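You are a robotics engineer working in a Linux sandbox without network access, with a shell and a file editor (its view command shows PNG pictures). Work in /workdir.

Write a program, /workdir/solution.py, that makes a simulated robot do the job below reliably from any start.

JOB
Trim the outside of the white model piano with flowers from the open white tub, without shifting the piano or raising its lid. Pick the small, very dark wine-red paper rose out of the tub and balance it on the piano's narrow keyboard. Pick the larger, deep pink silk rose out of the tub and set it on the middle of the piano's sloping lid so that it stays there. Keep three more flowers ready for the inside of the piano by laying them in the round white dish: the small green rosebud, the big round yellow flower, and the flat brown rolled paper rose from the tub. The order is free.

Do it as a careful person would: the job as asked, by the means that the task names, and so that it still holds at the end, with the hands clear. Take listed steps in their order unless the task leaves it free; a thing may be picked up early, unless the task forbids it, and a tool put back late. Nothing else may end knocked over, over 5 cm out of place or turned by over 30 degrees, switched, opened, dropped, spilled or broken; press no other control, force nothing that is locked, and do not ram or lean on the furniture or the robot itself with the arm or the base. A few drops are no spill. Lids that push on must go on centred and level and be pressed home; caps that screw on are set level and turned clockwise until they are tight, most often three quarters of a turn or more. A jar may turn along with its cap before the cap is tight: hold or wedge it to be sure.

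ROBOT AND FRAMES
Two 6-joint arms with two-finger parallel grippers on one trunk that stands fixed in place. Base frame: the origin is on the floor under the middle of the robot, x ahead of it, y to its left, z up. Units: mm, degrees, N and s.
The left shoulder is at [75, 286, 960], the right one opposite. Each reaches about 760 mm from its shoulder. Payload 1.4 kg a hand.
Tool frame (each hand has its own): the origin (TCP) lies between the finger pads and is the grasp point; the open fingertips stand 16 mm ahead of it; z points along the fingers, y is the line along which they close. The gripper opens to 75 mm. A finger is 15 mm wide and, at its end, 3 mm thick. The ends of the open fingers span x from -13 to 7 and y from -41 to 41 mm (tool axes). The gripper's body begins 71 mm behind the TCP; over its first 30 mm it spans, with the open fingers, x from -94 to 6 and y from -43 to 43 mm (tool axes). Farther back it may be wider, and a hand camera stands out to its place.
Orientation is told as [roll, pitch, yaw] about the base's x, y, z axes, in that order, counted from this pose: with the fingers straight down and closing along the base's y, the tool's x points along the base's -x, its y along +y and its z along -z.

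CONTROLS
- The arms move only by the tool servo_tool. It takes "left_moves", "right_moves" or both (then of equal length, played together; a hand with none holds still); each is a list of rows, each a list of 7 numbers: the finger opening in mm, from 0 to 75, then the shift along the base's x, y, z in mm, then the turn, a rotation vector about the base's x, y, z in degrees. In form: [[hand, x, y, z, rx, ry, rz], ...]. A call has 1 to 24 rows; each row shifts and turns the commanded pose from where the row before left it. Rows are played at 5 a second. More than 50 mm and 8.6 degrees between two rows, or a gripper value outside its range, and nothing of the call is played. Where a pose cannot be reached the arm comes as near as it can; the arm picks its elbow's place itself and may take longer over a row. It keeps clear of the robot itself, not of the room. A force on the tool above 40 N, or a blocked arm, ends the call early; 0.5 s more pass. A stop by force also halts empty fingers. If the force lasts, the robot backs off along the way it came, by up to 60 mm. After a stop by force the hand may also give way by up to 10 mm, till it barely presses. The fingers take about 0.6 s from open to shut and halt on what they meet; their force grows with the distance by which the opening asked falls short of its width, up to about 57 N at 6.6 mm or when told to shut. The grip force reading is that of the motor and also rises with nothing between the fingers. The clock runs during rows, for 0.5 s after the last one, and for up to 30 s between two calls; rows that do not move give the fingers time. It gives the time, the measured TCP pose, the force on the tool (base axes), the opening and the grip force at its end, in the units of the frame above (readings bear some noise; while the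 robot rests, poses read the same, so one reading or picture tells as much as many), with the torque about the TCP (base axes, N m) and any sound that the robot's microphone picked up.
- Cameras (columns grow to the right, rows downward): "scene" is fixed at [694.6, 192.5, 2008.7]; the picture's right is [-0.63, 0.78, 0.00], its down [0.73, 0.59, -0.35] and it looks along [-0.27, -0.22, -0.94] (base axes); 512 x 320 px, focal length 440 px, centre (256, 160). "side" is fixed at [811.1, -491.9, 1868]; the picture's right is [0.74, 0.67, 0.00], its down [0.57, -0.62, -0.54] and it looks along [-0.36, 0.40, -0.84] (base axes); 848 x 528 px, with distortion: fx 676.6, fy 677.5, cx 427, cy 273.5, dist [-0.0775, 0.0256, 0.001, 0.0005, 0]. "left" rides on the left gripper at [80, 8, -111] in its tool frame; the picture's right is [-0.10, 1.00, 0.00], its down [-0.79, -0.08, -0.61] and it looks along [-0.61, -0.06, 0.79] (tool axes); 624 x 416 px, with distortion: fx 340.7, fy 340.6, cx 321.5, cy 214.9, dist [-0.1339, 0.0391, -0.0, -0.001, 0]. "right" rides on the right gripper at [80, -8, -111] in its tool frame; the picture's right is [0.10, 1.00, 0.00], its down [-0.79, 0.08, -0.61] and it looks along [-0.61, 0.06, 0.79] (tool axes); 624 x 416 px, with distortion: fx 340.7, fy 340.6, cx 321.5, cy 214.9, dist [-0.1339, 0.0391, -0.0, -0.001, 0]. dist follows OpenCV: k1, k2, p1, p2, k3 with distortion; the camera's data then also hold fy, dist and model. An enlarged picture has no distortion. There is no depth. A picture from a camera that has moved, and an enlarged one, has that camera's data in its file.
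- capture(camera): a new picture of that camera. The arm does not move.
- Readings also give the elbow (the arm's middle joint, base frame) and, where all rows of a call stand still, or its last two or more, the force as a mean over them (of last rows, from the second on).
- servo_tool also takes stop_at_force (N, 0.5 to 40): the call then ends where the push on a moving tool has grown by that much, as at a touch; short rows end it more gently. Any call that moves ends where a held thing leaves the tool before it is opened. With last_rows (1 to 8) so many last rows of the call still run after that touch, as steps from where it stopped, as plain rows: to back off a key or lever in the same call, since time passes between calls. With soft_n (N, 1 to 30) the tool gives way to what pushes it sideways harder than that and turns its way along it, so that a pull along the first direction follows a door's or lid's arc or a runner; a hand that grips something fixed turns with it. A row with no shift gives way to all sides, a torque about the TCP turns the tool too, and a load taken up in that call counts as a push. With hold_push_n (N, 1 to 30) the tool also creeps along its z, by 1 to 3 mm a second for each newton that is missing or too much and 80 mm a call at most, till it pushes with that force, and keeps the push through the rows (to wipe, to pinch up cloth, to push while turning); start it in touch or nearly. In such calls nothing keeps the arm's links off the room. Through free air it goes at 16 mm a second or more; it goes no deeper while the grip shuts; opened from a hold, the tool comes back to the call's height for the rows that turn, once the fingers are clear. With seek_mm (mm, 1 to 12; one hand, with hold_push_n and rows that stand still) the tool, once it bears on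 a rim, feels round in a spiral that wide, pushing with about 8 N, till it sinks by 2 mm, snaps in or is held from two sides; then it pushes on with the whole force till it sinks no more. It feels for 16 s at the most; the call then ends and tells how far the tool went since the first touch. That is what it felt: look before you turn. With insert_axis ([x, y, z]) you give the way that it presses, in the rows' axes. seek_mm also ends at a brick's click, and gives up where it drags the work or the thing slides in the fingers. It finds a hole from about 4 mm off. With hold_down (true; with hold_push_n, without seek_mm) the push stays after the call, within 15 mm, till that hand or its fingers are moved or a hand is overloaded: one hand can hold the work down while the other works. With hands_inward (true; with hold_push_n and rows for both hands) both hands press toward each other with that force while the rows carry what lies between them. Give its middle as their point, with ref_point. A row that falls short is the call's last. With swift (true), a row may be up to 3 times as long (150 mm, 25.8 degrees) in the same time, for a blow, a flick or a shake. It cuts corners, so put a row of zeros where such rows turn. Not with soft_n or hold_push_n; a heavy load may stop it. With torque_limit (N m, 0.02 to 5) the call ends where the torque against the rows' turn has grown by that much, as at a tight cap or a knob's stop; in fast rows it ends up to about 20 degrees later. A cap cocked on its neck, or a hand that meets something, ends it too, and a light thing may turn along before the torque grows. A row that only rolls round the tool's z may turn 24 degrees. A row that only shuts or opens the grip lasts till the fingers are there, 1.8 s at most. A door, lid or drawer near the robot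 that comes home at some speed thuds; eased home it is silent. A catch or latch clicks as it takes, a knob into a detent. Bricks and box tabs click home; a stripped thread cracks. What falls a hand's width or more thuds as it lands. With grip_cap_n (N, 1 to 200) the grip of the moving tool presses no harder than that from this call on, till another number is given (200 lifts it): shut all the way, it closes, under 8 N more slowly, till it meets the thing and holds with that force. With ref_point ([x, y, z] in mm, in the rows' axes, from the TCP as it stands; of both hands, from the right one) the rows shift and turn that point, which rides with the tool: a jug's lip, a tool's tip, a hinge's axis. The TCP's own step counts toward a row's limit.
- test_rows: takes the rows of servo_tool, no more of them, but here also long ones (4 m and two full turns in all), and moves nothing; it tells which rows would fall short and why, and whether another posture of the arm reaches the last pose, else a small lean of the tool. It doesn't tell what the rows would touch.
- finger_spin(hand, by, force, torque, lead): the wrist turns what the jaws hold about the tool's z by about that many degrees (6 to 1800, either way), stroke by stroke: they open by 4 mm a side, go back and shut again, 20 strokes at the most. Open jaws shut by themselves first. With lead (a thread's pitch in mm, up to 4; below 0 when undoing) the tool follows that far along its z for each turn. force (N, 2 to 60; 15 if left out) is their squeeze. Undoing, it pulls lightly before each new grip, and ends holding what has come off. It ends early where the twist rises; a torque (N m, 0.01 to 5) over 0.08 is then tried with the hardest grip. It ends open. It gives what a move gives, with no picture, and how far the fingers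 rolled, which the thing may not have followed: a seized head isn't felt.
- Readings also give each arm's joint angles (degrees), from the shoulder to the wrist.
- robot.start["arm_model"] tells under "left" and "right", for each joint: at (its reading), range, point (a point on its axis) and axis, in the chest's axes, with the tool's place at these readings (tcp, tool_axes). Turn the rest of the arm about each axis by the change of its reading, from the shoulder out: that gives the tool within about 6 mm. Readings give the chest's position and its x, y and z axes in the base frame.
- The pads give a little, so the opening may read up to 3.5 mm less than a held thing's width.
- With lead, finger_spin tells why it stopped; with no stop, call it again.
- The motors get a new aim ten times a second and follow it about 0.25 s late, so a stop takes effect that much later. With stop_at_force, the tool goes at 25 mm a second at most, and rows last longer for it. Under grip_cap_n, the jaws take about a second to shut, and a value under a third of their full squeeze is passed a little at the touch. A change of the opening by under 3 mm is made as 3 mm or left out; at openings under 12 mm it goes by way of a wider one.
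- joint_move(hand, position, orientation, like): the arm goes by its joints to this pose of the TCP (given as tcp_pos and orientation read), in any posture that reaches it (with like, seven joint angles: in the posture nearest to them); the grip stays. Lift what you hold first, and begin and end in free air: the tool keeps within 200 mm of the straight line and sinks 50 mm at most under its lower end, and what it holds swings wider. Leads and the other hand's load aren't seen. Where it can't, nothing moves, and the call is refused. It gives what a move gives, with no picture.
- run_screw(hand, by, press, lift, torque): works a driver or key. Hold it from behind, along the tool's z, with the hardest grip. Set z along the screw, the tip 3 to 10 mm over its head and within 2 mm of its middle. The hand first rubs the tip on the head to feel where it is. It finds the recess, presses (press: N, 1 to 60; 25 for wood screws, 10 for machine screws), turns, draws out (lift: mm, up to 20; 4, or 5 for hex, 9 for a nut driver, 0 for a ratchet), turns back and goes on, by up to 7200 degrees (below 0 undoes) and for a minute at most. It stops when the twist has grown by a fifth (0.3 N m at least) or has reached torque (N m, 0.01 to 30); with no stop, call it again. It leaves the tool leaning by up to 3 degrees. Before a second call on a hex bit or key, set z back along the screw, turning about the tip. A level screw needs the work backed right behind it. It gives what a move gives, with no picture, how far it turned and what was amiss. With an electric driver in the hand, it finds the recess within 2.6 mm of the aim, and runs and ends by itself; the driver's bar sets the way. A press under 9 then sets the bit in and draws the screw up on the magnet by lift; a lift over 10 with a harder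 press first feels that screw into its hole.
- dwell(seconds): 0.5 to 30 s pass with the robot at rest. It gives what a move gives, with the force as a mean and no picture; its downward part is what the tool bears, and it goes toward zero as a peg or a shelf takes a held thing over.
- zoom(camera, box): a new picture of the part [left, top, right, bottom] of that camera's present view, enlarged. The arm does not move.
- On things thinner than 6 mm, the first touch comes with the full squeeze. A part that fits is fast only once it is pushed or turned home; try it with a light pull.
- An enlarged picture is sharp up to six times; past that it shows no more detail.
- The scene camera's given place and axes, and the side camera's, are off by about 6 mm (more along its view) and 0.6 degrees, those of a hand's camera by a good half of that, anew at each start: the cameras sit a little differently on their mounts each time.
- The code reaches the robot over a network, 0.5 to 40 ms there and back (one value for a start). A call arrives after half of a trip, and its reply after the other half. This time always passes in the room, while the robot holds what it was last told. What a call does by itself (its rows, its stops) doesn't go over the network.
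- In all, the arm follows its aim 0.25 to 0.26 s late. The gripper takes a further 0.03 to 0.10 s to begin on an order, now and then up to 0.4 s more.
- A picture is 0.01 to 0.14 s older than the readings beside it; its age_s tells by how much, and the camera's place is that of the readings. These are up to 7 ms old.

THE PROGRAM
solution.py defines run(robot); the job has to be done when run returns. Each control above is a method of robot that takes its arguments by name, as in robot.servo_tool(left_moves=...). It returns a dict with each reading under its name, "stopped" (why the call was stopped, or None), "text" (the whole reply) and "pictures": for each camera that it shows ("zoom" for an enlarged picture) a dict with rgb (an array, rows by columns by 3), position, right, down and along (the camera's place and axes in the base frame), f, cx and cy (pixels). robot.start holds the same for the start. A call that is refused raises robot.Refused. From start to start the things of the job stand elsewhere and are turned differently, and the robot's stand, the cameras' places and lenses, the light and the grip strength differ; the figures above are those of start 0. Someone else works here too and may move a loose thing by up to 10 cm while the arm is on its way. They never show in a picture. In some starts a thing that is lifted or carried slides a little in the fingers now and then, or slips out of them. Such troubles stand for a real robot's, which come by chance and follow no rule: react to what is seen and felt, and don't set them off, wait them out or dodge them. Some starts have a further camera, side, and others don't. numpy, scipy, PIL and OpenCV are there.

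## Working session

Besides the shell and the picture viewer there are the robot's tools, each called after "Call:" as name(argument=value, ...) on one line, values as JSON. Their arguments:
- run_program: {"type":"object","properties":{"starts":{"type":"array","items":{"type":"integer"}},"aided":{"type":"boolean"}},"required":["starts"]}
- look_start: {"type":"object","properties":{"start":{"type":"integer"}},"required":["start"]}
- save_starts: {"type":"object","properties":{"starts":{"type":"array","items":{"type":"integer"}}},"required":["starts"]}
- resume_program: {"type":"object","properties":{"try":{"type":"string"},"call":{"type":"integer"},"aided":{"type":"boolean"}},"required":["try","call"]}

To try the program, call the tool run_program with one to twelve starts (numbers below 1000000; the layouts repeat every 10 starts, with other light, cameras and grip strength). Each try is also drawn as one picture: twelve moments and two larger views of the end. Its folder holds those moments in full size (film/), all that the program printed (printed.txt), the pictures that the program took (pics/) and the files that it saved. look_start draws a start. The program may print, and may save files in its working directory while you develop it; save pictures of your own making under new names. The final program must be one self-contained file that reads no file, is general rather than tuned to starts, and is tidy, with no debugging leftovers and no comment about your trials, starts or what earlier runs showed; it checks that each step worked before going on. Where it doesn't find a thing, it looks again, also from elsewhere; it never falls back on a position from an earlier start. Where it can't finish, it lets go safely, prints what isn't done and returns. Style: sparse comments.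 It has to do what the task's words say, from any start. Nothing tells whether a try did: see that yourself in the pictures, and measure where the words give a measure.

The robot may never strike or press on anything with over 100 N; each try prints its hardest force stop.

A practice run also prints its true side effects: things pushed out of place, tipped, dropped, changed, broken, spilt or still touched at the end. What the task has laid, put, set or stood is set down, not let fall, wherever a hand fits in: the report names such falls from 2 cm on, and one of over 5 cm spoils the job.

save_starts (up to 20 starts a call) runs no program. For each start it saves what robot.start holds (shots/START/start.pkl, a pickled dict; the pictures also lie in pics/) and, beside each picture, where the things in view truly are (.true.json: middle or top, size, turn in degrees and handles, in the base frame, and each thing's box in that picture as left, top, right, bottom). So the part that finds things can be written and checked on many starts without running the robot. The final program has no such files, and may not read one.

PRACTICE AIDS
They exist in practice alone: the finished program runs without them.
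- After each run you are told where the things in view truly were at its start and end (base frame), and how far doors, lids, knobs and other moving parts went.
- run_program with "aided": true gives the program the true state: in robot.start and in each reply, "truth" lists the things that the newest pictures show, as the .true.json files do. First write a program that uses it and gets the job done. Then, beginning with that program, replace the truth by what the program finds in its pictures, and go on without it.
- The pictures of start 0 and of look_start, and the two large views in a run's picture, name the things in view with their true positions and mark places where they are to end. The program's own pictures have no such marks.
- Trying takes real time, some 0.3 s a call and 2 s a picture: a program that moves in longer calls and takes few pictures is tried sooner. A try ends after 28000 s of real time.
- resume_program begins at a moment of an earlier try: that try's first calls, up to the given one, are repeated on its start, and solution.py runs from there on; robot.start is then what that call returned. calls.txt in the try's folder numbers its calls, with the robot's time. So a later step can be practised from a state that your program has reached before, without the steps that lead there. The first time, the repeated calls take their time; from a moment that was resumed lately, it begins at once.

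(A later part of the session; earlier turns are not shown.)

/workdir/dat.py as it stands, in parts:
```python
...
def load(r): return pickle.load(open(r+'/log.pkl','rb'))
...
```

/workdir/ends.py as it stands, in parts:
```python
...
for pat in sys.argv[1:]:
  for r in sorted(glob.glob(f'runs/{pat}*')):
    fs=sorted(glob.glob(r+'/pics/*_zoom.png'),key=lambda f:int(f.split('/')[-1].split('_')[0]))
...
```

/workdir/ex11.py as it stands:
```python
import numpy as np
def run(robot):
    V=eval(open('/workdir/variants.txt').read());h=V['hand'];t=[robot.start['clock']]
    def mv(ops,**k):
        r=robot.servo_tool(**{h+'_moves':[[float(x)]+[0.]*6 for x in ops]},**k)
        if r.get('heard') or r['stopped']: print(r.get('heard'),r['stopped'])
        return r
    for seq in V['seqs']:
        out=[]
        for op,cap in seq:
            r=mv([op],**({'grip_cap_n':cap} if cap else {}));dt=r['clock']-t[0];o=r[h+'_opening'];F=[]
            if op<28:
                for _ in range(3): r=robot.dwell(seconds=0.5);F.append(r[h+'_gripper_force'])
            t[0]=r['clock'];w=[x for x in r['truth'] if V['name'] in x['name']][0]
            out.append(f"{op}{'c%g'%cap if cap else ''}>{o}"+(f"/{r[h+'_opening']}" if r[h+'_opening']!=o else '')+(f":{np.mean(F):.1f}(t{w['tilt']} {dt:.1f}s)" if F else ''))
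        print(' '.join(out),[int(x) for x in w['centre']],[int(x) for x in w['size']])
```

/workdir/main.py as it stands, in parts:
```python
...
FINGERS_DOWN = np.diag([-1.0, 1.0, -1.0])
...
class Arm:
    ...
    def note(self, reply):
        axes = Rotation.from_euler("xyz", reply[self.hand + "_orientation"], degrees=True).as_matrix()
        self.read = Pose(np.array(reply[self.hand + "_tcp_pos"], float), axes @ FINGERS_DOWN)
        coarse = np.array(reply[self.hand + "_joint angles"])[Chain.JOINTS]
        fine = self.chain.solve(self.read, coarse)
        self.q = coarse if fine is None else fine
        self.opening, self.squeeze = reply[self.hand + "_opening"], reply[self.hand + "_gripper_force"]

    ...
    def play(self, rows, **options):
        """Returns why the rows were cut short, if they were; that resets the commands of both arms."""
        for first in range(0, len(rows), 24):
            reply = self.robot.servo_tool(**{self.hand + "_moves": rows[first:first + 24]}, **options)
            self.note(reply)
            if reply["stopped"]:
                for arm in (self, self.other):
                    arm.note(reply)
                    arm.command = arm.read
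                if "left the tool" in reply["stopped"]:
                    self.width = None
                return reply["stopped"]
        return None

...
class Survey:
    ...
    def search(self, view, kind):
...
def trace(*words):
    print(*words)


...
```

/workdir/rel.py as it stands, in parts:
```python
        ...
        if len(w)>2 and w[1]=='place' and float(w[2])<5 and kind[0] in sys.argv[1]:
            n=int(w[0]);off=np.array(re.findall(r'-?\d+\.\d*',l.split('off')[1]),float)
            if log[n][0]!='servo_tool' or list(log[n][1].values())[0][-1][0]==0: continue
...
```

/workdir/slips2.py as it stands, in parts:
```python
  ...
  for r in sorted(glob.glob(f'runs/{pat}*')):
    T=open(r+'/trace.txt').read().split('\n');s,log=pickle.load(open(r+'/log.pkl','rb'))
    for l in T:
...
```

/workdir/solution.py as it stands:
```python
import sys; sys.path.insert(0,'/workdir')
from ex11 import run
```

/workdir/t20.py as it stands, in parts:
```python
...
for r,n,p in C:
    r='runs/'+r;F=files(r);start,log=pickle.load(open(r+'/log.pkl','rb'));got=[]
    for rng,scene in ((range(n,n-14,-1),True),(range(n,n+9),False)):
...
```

```bash
cd /workdir && python - <<'E'
import glob
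for r in sorted(glob.glob('runs/090*'))+sorted(glob.glob('runs/088*')):
    L=[l.split() for l in open(r+'/calls.txt')];T=[float(l[1]) for l in L];K=''.join(l[3][0] for l in L)
    import re
    o=[]
    for m in re.finditer(r'zs{4,}zsz',K):
        o.append(' '.join(f'{T[i]-T[i-1]:.1f}' for i in range(m.start()+1,m.end()-3)))
    print(r[-3:],' | '.join(o))
E
```

```text
110 1.2 1.1 1.1 2.1 1.1 1.1 1.2 1.1 | 2.2 1.1 1.1 1.1 | 2.3 1.2 1.1 1.1 | 2.4 1.1 1.1 1.1 | 2.5 1.1 1.1 1.1
111 2.2 1.1 1.1 1.2 1.1 | 1.9 1.1 1.1 1.2 | 2.4 1.2 1.1 1.1 | 2.3 1.1 1.2 1.1 1.1 | 2.2 1.1 1.1 1.1 1.0 1.5 1.1 1.1 1.2 0.9 1.9 1.1 1.1 1.1
112 2.1 1.1 1.2 1.1 1.2 | 1.6 1.1 1.2 1.1 1.0 1.5 1.1 1.2 1.1 | 2.3 1.2 1.1 1.2 | 2.5 1.2 1.1 1.2 1.1 | 2.2 1.1 1.1 1.2 1.1 | 2.1 1.2 1.1 1.2
113 2.3 1.6 1.1 1.1 1.2 | 3.1 1.1 1.1 1.1 | 2.5 1.2 1.1 1.1 | 2.6 1.1 1.1 1.1 1.1 | 2.0 1.1 1.1 1.1
114 2.3 1.7 1.1 1.1 1.1 | 1.9 1.1 1.1 1.1 | 2.3 1.1 1.1 1.1 | 2.4 1.1 1.2 1.1 | 2.4 1.1 1.1 1.1 1.0 1.3 1.1 1.1 1.1
115 2.0 1.2 1.1 1.2 1.1 | 1.9 1.1 1.2 1.1 | 2.1 1.2 1.1 1.2 | 2.4 1.6 1.2 1.1 1.1 | 2.7 1.1 1.2 1.1
116 1.9 1.6 1.2 1.1 1.1 | 1.2 1.1 2.3 1.1 1.1 1.2 | 2.8 1.1 1.1 1.1 | 2.2 1.1 1.1 1.1 1.1 | 2.1 1.1 1.1 1.2 0.9 1.8 1.1 1.1 1.1
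117 1.3 1.9 1.1 1.1 1.2 1.1 | 2.7 1.1 1.2 1.1 | 1.5 1.1 1.4 1.1 1.1 1.2 | 2.3 1.1 1.2 1.1 | 1.3 1.3 2.1 1.2 1.1 1.1 1.2 | 2.7 1.6 1.8 2.1 2.0 1.7
118 1.4 1.3 1.3 1.1 1.4 | 1.9 1.1 1.6 1.2 1.1 1.1 | 2.9 1.1 1.1 1.1 | 2.2 1.1 1.2 1.1 | 2.6 1.1 1.2 1.1 1.1
119 1.9 1.1 1.1 1.1 1.1 | 1.7 1.3 1.1 1.4 | 2.6 1.1 1.1 1.1 | 2.3 1.1 1.1 1.1 | 2.5 1.1 1.1 1.1 1.1 | 2.3 1.1 1.1 1.1 0.9 1.3 1.2 1.0 1.2
100 2.3 1.1 1.2 1.1 | 2.4 1.2 1.1 1.1 | 2.6 1.2 1.1 1.2 | 2.9 1.2 1.1 1.1 1.2 | 3.0 1.1 1.2 1.1 0.9 1.9 1.1 1.2 1.1
101 1.8 1.2 1.1 1.1 1.1 | 1.3 1.2 1.3 1.1 | 2.4 1.1 1.1 1.2 | 1.3 2.2 1.1 1.1 1.1 1.2 | 2.6 1.2 1.1 1.1
102 2.0 1.1 1.2 1.1 1.1 | 1.7 1.1 1.2 1.1 | 2.4 1.2 1.1 1.1 | 2.4 1.6 1.2 1.1 1.1 | 2.3 1.2 1.1 1.1 1.0 1.8 1.1 1.2 1.1
103 1.2 1.2 1.1 2.2 1.1 1.2 1.1 1.2 | 2.2 1.2 1.1 1.2 | 2.2 1.1 1.1 1.2 | 1.3 1.2 1.2 2.3 1.9 1.1 1.2 1.1 | 2.1 1.2 1.1 1.2 2.2 1.9 1.1 1.2 1.1 1.2
104 2.2 1.2 1.1 1.1 1.1 | 3.0 1.1 1.2 1.1 1.1 | 1.3 1.1 1.2 1.5 1.1 1.1 1.2 | 2.2 1.2 1.1 1.1 | 2.5 1.1 1.1 1.1 1.2 | 2.2 1.1 1.1 1.2 0.9 1.3 1.1 1.1 1.2 1.4 1.8 1.2 1.1 1.1
105 2.5 1.2 1.1 1.2 1.1 | 2.0 1.1 1.2 1.1 | 1.3 1.1 2.0 1.1 1.2 1.1 | 2.3 1.2 1.1 1.1 | 2.8 1.2 1.1 1.1 | 2.6 1.2 1.1 1.1 | 2.5 1.1 1.2 1.1 0.9 1.9 1.1 1.2 1.1
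```

```bash
cd /workdir && cat > grips.py <<'E'
import pickle,sys,glob,re,numpy as np
from main import *
np.set_printoptions(suppress=True,precision=1,linewidth=200)
for pat in sys.argv[1:]:
  for r in sorted(glob.glob(f'runs/{pat}*')):
    try: T=open(r+'/trace.txt').read().split('\n');s,log=pickle.load(open(r+'/log.pkl','rb'))
    except Exception: continue
    kind=None
    def wine(i):
        while i>0:
            for x in log[i][2].get('truth',[]):
                if 'wine' in x['name']: return x
            i-=1
    for l in T:
        w=l.split()
        if len(w)<2 or not w[0].isdigit(): continue
        if w[1]=='PLAN': kind=w[2][:4];hand='left' if ' left ' in l else 'right';lean=re.search(r'\(.*?\)',l).group(0);sg=[];first=True
        if w[1]=='sighted' and 'None' not in l: sg.append(float(re.findall(r'-?\d+\.\d*',l)[0]))
        if w[1]=='pick': off=np.array(re.findall(r'-?\d+\.\d*',l.split('off')[1]),float)
        if w[1]=='grip' and kind=='wine':
            n=int(w[0])-1;m=n
            while log[m][0]=='servo_tool' and log[m][1][hand+'_moves'][-1][0]==0: m-=1
            a,b=wine(m),wine(n)
            if a['centre'][2]>780 or (first and a['tilt']>5): continue
            R=Rotation.from_euler('xyz',log[n][2][hand+'_orientation'],degrees=True).as_matrix()@FINGERS_DOWN
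            d=np.subtract(b['centre'],a['centre'])@R
            print(r[5:].replace('start',''),'' if first else '  again',lean,'yaw',int(log[n][2][hand+'_orientation'][2]),'sighted',sg[:2],'off',off@R,'moved',d,'tilt',a['tilt'],b['tilt'],'dyaw',int(b['yaw']-a['yaw']),w[2],w[3]);first=False
E
python grips.py 06 07 08
```

```text
067_1  (45, 0) yaw 52 sighted [1.7] off [ 0.2 -0.6 -0.9] moved [-0.9 -0.2  1. ] tilt 0 4 dyaw -1 24 1.4
067_12  (45, 0) yaw 59 sighted [3.4, -1.1] off [ 0.6  0.1 -0.7] moved [-0.6  0.6  0.6] tilt 0 5 dyaw -2 24 1.1
067_15  (45, 0) yaw 59 sighted [3.6, 0.7] off [ 0.7  0.1 -0.2] moved [-1.  -0.3  1. ] tilt 0 4 dyaw 2 22 2.8
074_16  (45, 0) yaw 51 sighted [3.5, 1.1] off [ 0.   1.  -0.7] moved [-0.1  1.4  0.1] tilt 0 1 dyaw -2 22.6 2.0
074_17  (45, 0) yaw 56 sighted [3.1, 2.2] off [-0.  -0.1  0.6] moved [-0.4 -0.8  0.4] tilt 0 2 dyaw 0 23.2 1.7
074_18  (45, 0) yaw 57 sighted [1.6, -1.1] off [-0.2 -0.  -0.2] moved [0. 0. 0.] tilt 0 1 dyaw -4 26.0 1.1
076_17  (45, 0) yaw 66 sighted [3.3, 3.7] off [-0.4 -0.7 -0.6] moved [-0.9 -2.8  0.8] tilt 0 8 dyaw 12 23.0 1.7
076_17  (45, 0) yaw 66 sighted [3.9] off [ 0.  -0.2 -0.7] moved [-0.2 -3.2  0.2] tilt 0 6 dyaw 0 19.9 4.1
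076_18  (45, 0) yaw 58 sighted [0.7, 0.8] off [-0.1  0.1 -0. ] moved [-0.9 -0.3  1.1] tilt 0 4 dyaw -2 22.4 3.4
076_19  (45, 0) yaw 60 sighted [0.5] off [0.1 0.7 0.3] moved [0. 0. 0.] tilt 0 1 dyaw 0 21.7 3.1
077_21  (45, 0) yaw 52 sighted [2.7] off [ 0.4  0.1 -0.6] moved [ 0.1 -1.4 -0.2] tilt 0 12 dyaw 1 22.3 2.1
077_22  (45, 0) yaw 59 sighted [2.6, 2.7] off [ 0.4 -0.8 -0.4] moved [-1.4 -1.7  0.2] tilt 0 8 dyaw -2 22.4 1.9
077_23  (45, 0) yaw 53 sighted [2.6, 2.4] off [1.  0.4 0.3] moved [-0.4 -0.8  0.5] tilt 0 2 dyaw -3 25.9 0.5
077_24  (45, 0) yaw 61 sighted [1.2] off [-0.8 -0.4 -0. ] moved [-0.3 -0.8  0.5] tilt 0 3 dyaw -3 26.1 1.0
077_25  (45, 0) yaw 58 sighted [2.0, 1.8] off [ 0.2 -0.3 -0. ] moved [ 0.6 -0.5 -0.6] tilt 0 3 dyaw 1 24.4 1.2
077_27  (45, 0) yaw 57 sighted [2.8, 1.4] off [ 0.1 -0.8 -0.8] moved [ 0.2 -1.4 -0.2] tilt 0 2 dyaw 0 24.2 1.6
077_29  (45, 0) yaw 50 sighted [1.0, 0.2] off [ 0.7 -0.1  0.1] moved [-0.6  0.6  0.5] tilt 0 6 dyaw -4 22.0 2.3
081_22  (45, 0) yaw 59 sighted [3.7, 2.2] off [ 0.4  0.3 -0.2] moved [-1.2  1.1  1.2] tilt 0 12 dyaw 1 22.1 1.7
081_29  (45, 0) yaw 60 sighted [2.5, 2.1] off [ 0.  -0.3  0.1] moved [-0.4 -0.9  0.4] tilt 0 3 dyaw 0 23.2 1.3
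081_30  (45, 0) yaw 51 sighted [0.8, 0.4] off [0.8 1.1 0.1] moved [-1.6  0.4  1.5] tilt 0 19 dyaw 2 24.8 0.4
081_31  (45, 0) yaw 52 sighted [3.5, 2.2] off [-0.9 -0.9  0. ] moved [-0.3 -2.2  0.2] tilt 0 2 dyaw -1 25.8 1.0
081_34  (45, 0) yaw 62 sighted [3.7, 1.7] off [-1.  -0.3 -0.6] moved [-0.  -2.2  0.4] tilt 0 3 dyaw -3 24.1 0.8
081_36  (45, 0) yaw 51 sighted [0.9, 0.9] off [0.9 0.9 0.8] moved [-0.5  0.6  0.5] tilt 0 2 dyaw -3 25.7 0.7
081_36  (45, 0) yaw 62 sighted [1.5, 1.2] off [ 0.2  0.  -0.9] moved [-0.3 -0.9  0.4] tilt 0 0 dyaw 1 22.0 3.1
089_102  (45, 0) yaw 59 sighted [3.3, 1.1] off [-0.  -0.6 -0.2] moved [-0.7 -1.6  0.9] tilt 0 4 dyaw -3 21.8 3.0
089_104  (45, 0) yaw 61 sighted [3.2] off [-0.5 -0.9 -0.5] moved [-0.3 -0.8  0.5] tilt 0 3 dyaw -2 24.1 1.9
089_105  (45, 0) yaw 57 sighted [0.7, 1.1] off [-0.2  0.2  0.1] moved [-0.6  0.5  0.6] tilt 0 0 dyaw 0 26.0 0.9
089_105   again (45, 0) yaw 58 sighted [0.7, 1.1] off [-0.2  0.2  0.1] moved [0. 0. 0.] tilt 0 1 dyaw 0 24.2 2.0
089_206  (45, 0) yaw 51 sighted [3.0] off [-0.1  0.1  0.1] moved [-0.1  1.4  0.1] tilt 0 1 dyaw -4 26.2 0.4
089_206   again (45, 0) yaw 50 sighted [3.0] off [-0.1  0.1  0.1] moved [-0.4 -0.8  0.5] tilt 0 1 dyaw 0 24.6 1.6
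089_207  (45, 0) yaw 56 sighted [1.4] off [ 0.4 -0.3 -0.5] moved [0. 0. 0.] tilt 0 2 dyaw 0 22.1 3.2
089_208  (45, 0) yaw 58 sighted [2.9, 2.4] off [ 0.  -0.7 -0.4] moved [-0.1 -2.2  0.3] tilt 0 5 dyaw -4 22.2 2.4
089_209  (45, 0) yaw 60 sighted [2.1, 1.8] off [-0.3 -0.1 -0.9] moved [-0.4 -0.9  0.4] tilt 0 1 dyaw 1 22.1 2.8
089_210  (45, 0) yaw 49 sighted [3.2, 0.7] off [-1.1  0.3  0.2] moved [0. 0. 0.] tilt 0 5 dyaw -4 23.8 1.8
```

```bash
cd /workdir && cat > ex12.py <<'E'
import numpy as np
def run(robot):
    V=eval(open('/workdir/variants.txt').read());h=V['hand'];t=robot.start['clock'];out=[]
    print(robot.start[h+'_tcp_pos'],robot.start[h+'_orientation'],robot.start[h+'_opening'])
    for step in V['steps']:
        if step=='d': r=robot.dwell(seconds=0.5)
        else:
            rows,cap=step
            r=robot.servo_tool(**{h+'_moves':[[float(v) for v in (list(x)+[0]*7)[:7]] if isinstance(x,tuple) else [float(x)]+[0.]*6 for x in rows]},**({'grip_cap_n':cap} if cap else {}))
        w=[x for x in r['truth'] if 'wine' in x['name']][0]
        out.append(f"[{r['clock']-t:.1f}s {r[h+'_opening']}:{r[h+'_gripper_force']} {[int(x) for x in w['centre']]} y{w['yaw']:.0f} t{w['tilt']}{' '+str(r['heard']) if r.get('heard') else ''}{'!' if r['stopped'] else ''}]");t=r['clock']
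    print(' '.join(out))
E
echo "dict(hand='right',steps=[([0,0,0],1.0)]*6)" > variants.txt
echo "import sys; sys.path.insert(0,'/workdir')
from ex12 import run" > solution.py
```

```text
(no output)
```

Call:
resume_program(try="090_start117", call=221, aided=true)

```text
start 117: the program ran to its end; ended at 302 s after 6 calls; force stops 0; side effects: spare flower is still touched; picture: runs/092_start117/film.png
truly, at the start (base frame, mm): wine-red paper rose middle [584.0, -24.0, 775.0], turned -90.0 degrees; piano keyboard top [483.0, 97.0, 821.0], turned -60.0 degrees; pink silk rose middle [510.0, -50.0, 778.0], turned -90.0 degrees; piano lid top top [592.0, 185.0, 873.0], turned -60.0 degrees; green rosebud middle [394.0, 92.0, 773.0], turned -12.0 degrees; trinket dish middle [337.0, -88.0, 772.0], turned 72.0 degrees; yellow ranunculus middle [334.0, 27.0, 775.0], turned -157.0 degrees; rolled paper rose middle [584.0, -77.0, 771.0], turned -90.0 degrees; tall support block middle [520.0, 118.0, 853.0], turned -60.0 degrees; piano lid middle [564.0, 163.0, 873.0], turned to 11.9 degrees (shut 12.0, open 96.0); model piano middle [570.0, 150.0, 808.0], turned -60.0 degrees; black tub lid middle [380.0, 310.0, 762.0], turned -90.0 degrees; flower tub middle [530.0, -50.0, 789.0], turned -90.0 degrees; tall support block middle [625.0, 179.0, 853.0], turned -60.0 degrees
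truly, at the end (base frame, mm): wine-red paper rose middle [584.0, -25.0, 775.0], turned -90.0 degrees; piano keyboard top [483.0, 97.0, 821.0], turned -60.0 degrees; pink silk rose middle [585.0, 183.0, 887.0], turned -63.0 degrees; piano lid top top [592.0, 185.0, 873.0], turned -60.0 degrees; green rosebud middle [315.0, -85.0, 781.0], turned -94.0 degrees; trinket dish middle [337.0, -88.0, 772.0], turned 72.0 degrees; yellow ranunculus middle [345.0, -70.0, 784.0], turned 159.0 degrees; rolled paper rose middle [331.0, -111.0, 776.0], turned -8.0 degrees; flower tub middle [530.0, -52.0, 789.0], turned -91.0 degrees; tall support block middle [520.0, 118.0, 853.0], turned -60.0 degrees; model piano middle [570.0, 150.0, 808.0], turned -60.0 degrees; piano lid middle [564.0, 163.0, 873.0], turned to 11.9 degrees (shut 12.0, open 96.0); tall support block middle [625.0, 179.0, 853.0], turned -60.0 degrees; art brush middle [820.0, -6.0, 765.0], turned 0.0 degrees; large wooden heart middle [759.0, 140.0, 761.0], turned -85.0 degrees; art brush middle [820.0, 22.0, 765.0], turned 0.0 degrees
truly, parts that move: piano lid turns from 12 (shut) to 96 (open) degrees: 11.9 at the start, 11.9 to 11.9 on the way, 11.9 at the end
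[582.7, -28.0, 781.9] [1.0, -44.9, 56.4] 42.7
[2.1s 26.6:0.7 [584, -25, 775] y-90 t0] [1.1s 26.6:0.6 [584, -25, 775] y-90 t0] [1.2s 26.6:0.7 [584, -25, 775] y-90 t1] [1.1s 26.6:0.7 [584, -25, 775] y-90 t1] [1.1s 26.6:0.7 [584, -25, 775] y-90 t1] [1.2s 26.6:0.0 [584, -25, 775] y-90 t1]
```

```bash
cd /workdir && ls && wc -l src/*.py && cat src/40_arm.py src/50_bench.py
```

```text
__pycache__
an.py
an2.py
build.sh
cal9.pkl
calfit.py
dat.py
devlib.py
ends.py
ex1.py
ex10.py
ex11.py
ex12.py
ex2.py
ex3.py
ex4.py
ex5.py
ex6.py
ex7.py
ex8.py
ex9.pkl
ex9.py
ex9s.py
final.py
fr.py
fr2.py
fr3.pkl
fr3.py
grips.py
harness.py
inject.txt
kin.py
m4.pkl
main.py
meas.py
mkset.py
mont.py
off.py
ortho.py
pics
reg.py
rel.py
revive.py
rp.py
runs
set.pkl
shots
slips.py
slips2.py
sol_v1.py
sol_v2.py
solution.py
src
src_bak1
src_bak2
src_bak3
start0
stub.py
summ.py
sv.py
sv2.py
t1.py
t10.py
t11.py
t12.py
t13.py
t14.py
t15.py
t16.py
t17.py
t18.py
t2.py
t20.py
t3.py
t4.py
t5.py
t6.py
t7.py
t8.py
t9.py
tr.py
v
variants.txt
w.pkl
  192 src/10_base.py
   42 src/20_chain.py
  171 src/30_calib.py
  153 src/40_arm.py
  163 src/50_bench.py
  140 src/55_sight.py
  188 src/60_plan.py
  405 src/70_job.py
 1454 total
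def between(start, end, stride=25.0):
    """Poses on the straight way, at most stride apart."""
    step = start.step_to(end)
    count = int(np.ceil(max(norm(step[:3]) / stride, norm(step[3:]) / 4.5, 1)))
    return [start.moved(step * (k + 1) / count) for k in range(count)]


class Arm:
    """One arm, moved in true poses: its readings are corrected and its commands lead the friction."""
    FRICTION = np.array([0.2, 0.72, 0.5, 0.48, 0.32, 0.2])
    LEAST_BEND, LEAST_WIDTH, FIRM, NO_CAP = 33.0, 10, 1.45, 200

    def __init__(self, robot, hand, calibration):
        self.robot, self.hand, self.calibration = robot, hand, calibration
        self.chain = Chain(robot.start, hand)
        self.asked, self.width, self.lead = float(FULL_OPENING), None, np.outer([-1, 1], self.FRICTION)
        self.note(robot.start)
        self.command, self.other = self.read, None
        self.mount = self.read.inverse() @ View.of(robot.start["pictures"][hand]).pose

    def note(self, reply):
        axes = Rotation.from_euler("xyz", reply[self.hand + "_orientation"], degrees=True).as_matrix()
        self.read = Pose(np.array(reply[self.hand + "_tcp_pos"], float), axes @ FINGERS_DOWN)
        coarse = np.array(reply[self.hand + "_joint angles"])[Chain.JOINTS]
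        fine = self.chain.solve(self.read, coarse)
        self.q = coarse if fine is None else fine
        self.opening, self.squeeze = reply[self.hand + "_opening"], reply[self.hand + "_gripper_force"]

    @property
    def pose(self):
        return self.read.moved(self.calibration.error(self.hand, self.chain, self.q, self.read))

    def joints(self, pose, q=None):
        """The joint readings at which the tool truly has this pose; None if it is too far."""
        q, read = self.q if q is None else q, pose
        for _ in range(2):
            read = pose.moved(-self.calibration.error(self.hand, self.chain, q, read))
            q = self.chain.solve(read, q)
            if q is None:
                break
        return q

    def reaches(self, pose, leeway=3.0):
        """A nearly straight elbow does not count: there the readings cannot be trusted."""
        q = self.joints(pose)
        return self.chain.leeway(q) > leeway and q[2] > self.LEAST_BEND + leeway

    def admits(self, poses):
        """Whether the robot finds the way through these poses clear of its own body."""
        q, aims = self.q, [self.command]
        for pose in poses:
            q = self.joints(pose, q)
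            if q is None:
                return False
            aims.append(self.chain.forward(q)[0])
        rows = [[self.asked, *a.step_to(b).tolist()] for a, b in zip(aims, aims[1:])]
        return "fall short" not in self.robot.test_rows(**{self.hand + "_moves": rows})["text"]

    def play(self, rows, **options):
        """Returns why the rows were cut short, if they were; that resets the commands of both arms."""
        for first in range(0, len(rows), 24):
            reply = self.robot.servo_tool(**{self.hand + "_moves": rows[first:first + 24]}, **options)
            self.note(reply)
            if reply["stopped"]:
                for arm in (self, self.other):
                    arm.note(reply)
                    arm.command = arm.read
                if "left the tool" in reply["stopped"]:
                    self.width = None
                return reply["stopped"]
        return None

    def follow(self, poses):
        q, command, rows = self.q, self.command, []
        for pose in poses:
            goal = self.joints(pose, q)
            if self.chain.leeway(goal) < 0:
                raise Trouble(f"the {self.hand} arm cannot reach {pose.p.round()}")
            heading = np.clip((goal - q) / 0.08, -1, 1)
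            aim = goal + self.lead.mean(0) + heading * (self.lead[1] - self.lead[0]) / 2
            aim = self.chain.forward(np.clip(aim, *(self.chain.limits + [0.3, -0.3]).T))[0]
            step = command.step_to(aim)
            count = int(max(norm(step[:3]) / 48, norm(step[3:]) / 8.2)) + 1
            rows += [[self.asked, *(step / count).tolist()]] * count
            q, command = goal, aim
        self.command = command
        stopped = self.play(rows + [[self.asked] + [0.0] * 6] * 2)
        if stopped:
            raise Trouble(f"the {self.hand} arm was {stopped}")
        pushed = np.abs(heading) == 1
        side = (heading[pushed] > 0).astype(int)
        self.lead[side, pushed] += 0.6 * np.clip(q - self.q, -0.5, 0.5)[pushed]
        self.lead = np.clip(self.lead, np.outer([-1, 1], self.FRICTION) - 1, np.outer([-1, 1], self.FRICTION) + 1)

    def go(self, *poses, stride=25.0):
        self.follow([step for a, b in zip((self.pose, *poses), poses) for step in between(a, b, stride)])

    def settle(self, pose, within=0.8, tries=8):
        for _ in range(tries):
            if norm(self.pose.p - pose.p) < within:
                break
            self.go(pose, stride=4.0)
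        if norm(self.pose.p - pose.p) > within + 6:
            raise Trouble(f"the {self.hand} arm did not get to {pose.p.round()}")

    def move_fingers(self, *openings, **options):
        self.asked, self.width = float(openings[-1]), None
        self.play([[float(opening)] + [0.0] * 6 for opening in openings], **options)

    def set_opening(self, opening):
        self.move_fingers(opening, grip_cap_n=self.NO_CAP)

    def shut(self, force):
        """Shuts the fingers with a capped force, and returns the force with which they come to rest."""
        resting = []
        for _ in range(8):
            before = self.opening
            self.move_fingers(0, 0, 0, grip_cap_n=force)
            resting = (resting if abs(self.opening - before) < 0.6 else []) + [self.squeeze]
            if len(resting) == 4:
                break
        trace("grip", self.opening, round(np.mean(resting[-3:]), 1))
        return np.mean(resting[-3:])

    def grip(self, force):
        """Tells whether the fingers hold something; a grip that stays loose is taken anew."""
        for tries_left in (3, 2, 1, 0):
            if self.shut(force) > self.FIRM or self.opening < self.LEAST_WIDTH or not tries_left:
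                break
            self.release(round(self.opening) + 6)
            force *= 1.1
        self.width = self.opening
        return self.holding

    @property
    def holding(self):
        return self.width is not None and self.LEAST_WIDTH < self.opening < self.width + 4

    def release(self, opening):
        first = round(self.opening) + 3
        self.move_fingers(*range(first, max(opening, first) + 1, 3))

    def picture(self):
        """A picture of the hand's camera, with the camera's pose in the tool's frame."""
        return replace(zoom(self.robot, self.hand), pose=self.mount)


def zoom(robot, camera, box=None):
    if box is None:
        box = [0, 0, *robot.start["pictures"][camera]["rgb"].shape[1::-1]]
    return View.of(robot.zoom(camera=camera, box=[int(b) for b in box])["pictures"]["zoom"])


@dataclass(frozen=True)
class Kind:
    name: str
    hue: float
    radius: float
    height: float
    bite: float  # how far behind the fingertips its middle is held
    squeeze: float


PINK = Kind("pink silk rose", 17, 21.5, 30, 9, 3.2)
WINE = Kind("wine-red paper rose", 36, 14, 23, 6.5, 1.0)
YELLOW = Kind("yellow flower", 78, 21.5, 29, 9.5, 3.0)
GREEN = Kind("green rosebud", 91, 13, 26, 8, 2.3)
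ROLLED = Kind("rolled paper rose", 74, 12, 15, 3, 2.0)
KINDS = (YELLOW, PINK, WINE, GREEN, ROLLED)


@dataclass
class Flower:
    kind: Kind
    middle: np.ndarray
    ellipse: np.ndarray

    def half_width(self, direction):
        direction = direction[..., :2] / (norm(direction[..., :2])[..., None] + 1e-9)
        return np.sqrt(np.einsum("...i,ij,...j", direction, self.ellipse, direction))

    def distance(self, points):
        offset = points - self.middle
        return prism(norm(offset[..., :2]) - self.half_width(offset), offset[..., 2] - self.kind.height / 2)


def prism(side, top):
    """Distance from an upright body, given those from its side and from its top."""
    return np.hypot(np.maximum(side, 0), np.maximum(top, 0)) + np.minimum(np.maximum(side, top), 0)


def box_side(points, middle, half, radius=0.0):
    x, y = np.moveaxis(np.abs(points[..., :2] - middle) - half + radius, -1, 0)
    return prism(x, y) - radius


def rounded_box(half, radius):
    angles = np.radians([90 * quarter + a for quarter in range(4) for a in range(0, 91, 15)])
    corners = np.repeat([[1, 1], [-1, 1], [-1, -1], [1, -1]], 7, axis=0) * (np.array(half) - radius)
    points = corners + radius * np.c_[np.cos(angles), np.sin(angles)]
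    return spread(np.vstack([points, points[:1]]), 2.0)


class Piano:
    """Frame: x along the keys to the lid's high side, y from the wall behind the keys to the tail."""
    name, YAWS, LEAST_FIT = "piano", 360, 0.25
    KEYS, SLOPE = 61.0, 11.9
    LID = np.array([(-80.3, -4), (-73, -4), (-71, 0), (63, 0), (65, -4), (69.3, -4), (69.3, 40), (68, 48), (64, 55),
                    (55, 61), (43, 69), (36, 77), (32.5, 85), (31.5, 95), (31.5, 155), (30, 167), (26, 180),
                    (20, 190), (10, 200), (0, 204.5), (-12, 207), (-25, 208), (-40, 206.5), (-52, 203.5),
                    (-62, 198), (-70, 191), (-76, 182), (-79, 172), (-80.3, 160), (-80.3, -4)])
    BLACK_KEYS = [-71.2 + 6.78 * k for k in range(1, 21) if k % 7 in (1, 2, 4, 5, 6)]

    def __init__(self):
        edge = spread(self.LID, 2.0)
        self.outline = lifted(edge, self.lid_height(edge))
        self.grid = Grid.over([-200, -150], [200, 330], 1.0)
        inside = self.grid.fill(self.LID)
        self.side = distance_transform_edt(1 - inside) - distance_transform_edt(inside)

    def lid_height(self, points):
        return 113 + (np.clip(points[..., 0], -80, 70) + 21.7) * np.tan(np.radians(self.SLOPE))

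    def lid_side(self, points):
        return sample(self.side, self.grid.index(points)[..., ::-1])

    def ground(self, points):
        keys = np.where(box_side(points, [0, -12], [76, 13.5]) < 0, self.KEYS, 0)
        return np.where(self.lid_side(points) < 0, self.lid_height(points), keys)

    def distance(self, points):
        z = points[..., 2]
        over_lid = z - self.lid_height(points)
        return np.min([prism(self.lid_side(points), over_lid),
                       prism(box_side(points, [0, -12], [76, 13.5]), z - self.KEYS),
                       prism(box_side(np.abs(points) * [1, -1, 1], [74.5, -12], [2, 16]), z - 85)
                       + 99 * (points[..., 1] > 4),
                       prism(box_side(points, [44, 38], [27, 36]), over_lid - 4),
                       prism(box_side(points, [2, 178], [21, 29]), over_lid - 4),
                       *(prism(box_side(points, [-73, y], [23, 13]), over_lid - 5) for y in (41, 133))], axis=0)


class Tub:
    name, YAWS = "tub", 180
    FLOOR, RIM, HALF = 3.0, 58.0, np.array([104.0, 68.0])
    outline = lifted(rounded_box(HALF, 28), RIM)

    def side(self, points):
        return box_side(points, [0, 0], self.HALF, 28)

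    def ground(self, points):
        return np.where(self.side(points) < 0, self.FLOOR, 0)

    def distance(self, points):
        side, z = self.side(points), points[..., 2]
        wall = np.maximum(side, -side - np.interp(z, [0, self.RIM], [8.5, 5]))
        return np.minimum(prism(wall, z - self.RIM), prism(side, z - self.FLOOR))


class Dish:
    name, YAWS, LEAST_FIT = "dish", 1, 0.6
    FLOOR, RIM, FLAT, RADIUS = 8.0, 24.0, 32.0, 55.0
    outline = lifted(rounded_box([RADIUS, RADIUS], RADIUS - 0.01), RIM)

    def ground(self, points):
        return np.interp(norm(points[..., :2]), [self.FLAT, self.RADIUS], [self.FLOOR, self.RIM], right=0)

    def distance(self, points):
        out, z = norm(points[..., :2]), points[..., 2]
        slope = np.arctan2(self.RIM - self.FLOOR, self.RADIUS - self.FLAT)
        wall = (z - self.FLOOR) * np.cos(slope) - (out - self.FLAT) * np.sin(slope)
        return np.maximum(np.minimum(z - self.FLOOR, wall), prism(out - self.RADIUS, z - self.RIM))


PIANO, TUB, DISH = Piano(), Tub(), Dish()


class Bench:
    """What is known to stand on the table."""

    def __init__(self, table):
        self.table, self.places, self.flowers = table, {}, {}
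        self.upset = set()

    def ground(self, points):
        heights = [thing.ground(pose.local(points)) for thing, pose in self.places.items()]
        return self.table + np.max([np.zeros(points.shape[:-1]), *heights], axis=0)

    def distance(self, points, without=None):
        return np.min([points[..., 2] - self.table,
                       *(thing.distance(pose.local(points)) for thing, pose in self.places.items()),
                       *(flower.distance(points) for kind, flower in self.flowers.items() if kind != without)], axis=0)

    def footing(self, spot):
        """The pose of a thing's foot that stands at this spot."""
        piano = self.places[PIANO]
        on_lid = PIANO.lid_side(piano.local([spot]))[0] < 0 and spot[2] > piano.p[2] + Piano.KEYS
        return Pose(spot, turn(-piano.R[:, 1] * Piano.SLOPE * on_lid))

    def shows(self, eye, flower):
        """Whether nothing that is known hides any part of the flower from this point."""
        radius, length = flower.kind.radius, norm(eye - flower.middle)
        run = np.arange(radius, min(length, 220), 4.0)
        line = flower.middle + (eye - flower.middle) * run[:, None] / length
        needed = np.where(run < 2.5 * radius, 0.4 * flower.kind.height, radius * (1 - run / length) + 5)
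        return (self.distance(line, flower.kind) > needed).all()

    def resting(self, view, pixel, height):
        """The farthest unhidden point on a line of sight that lies that high above its ground."""
        line = view.hit(pixel, self.table + height + np.arange(135, -0.01, -0.5)[:, None])
        below = line[:, 2] - height < self.ground(line) + 0.26
        entries = np.flatnonzero(below & ~np.r_[False, below[:-1]])
        unhidden = np.minimum.accumulate(self.distance(line))[entries] > -3
        return line[entries[max(unhidden.sum() - 1, 0)]]
```

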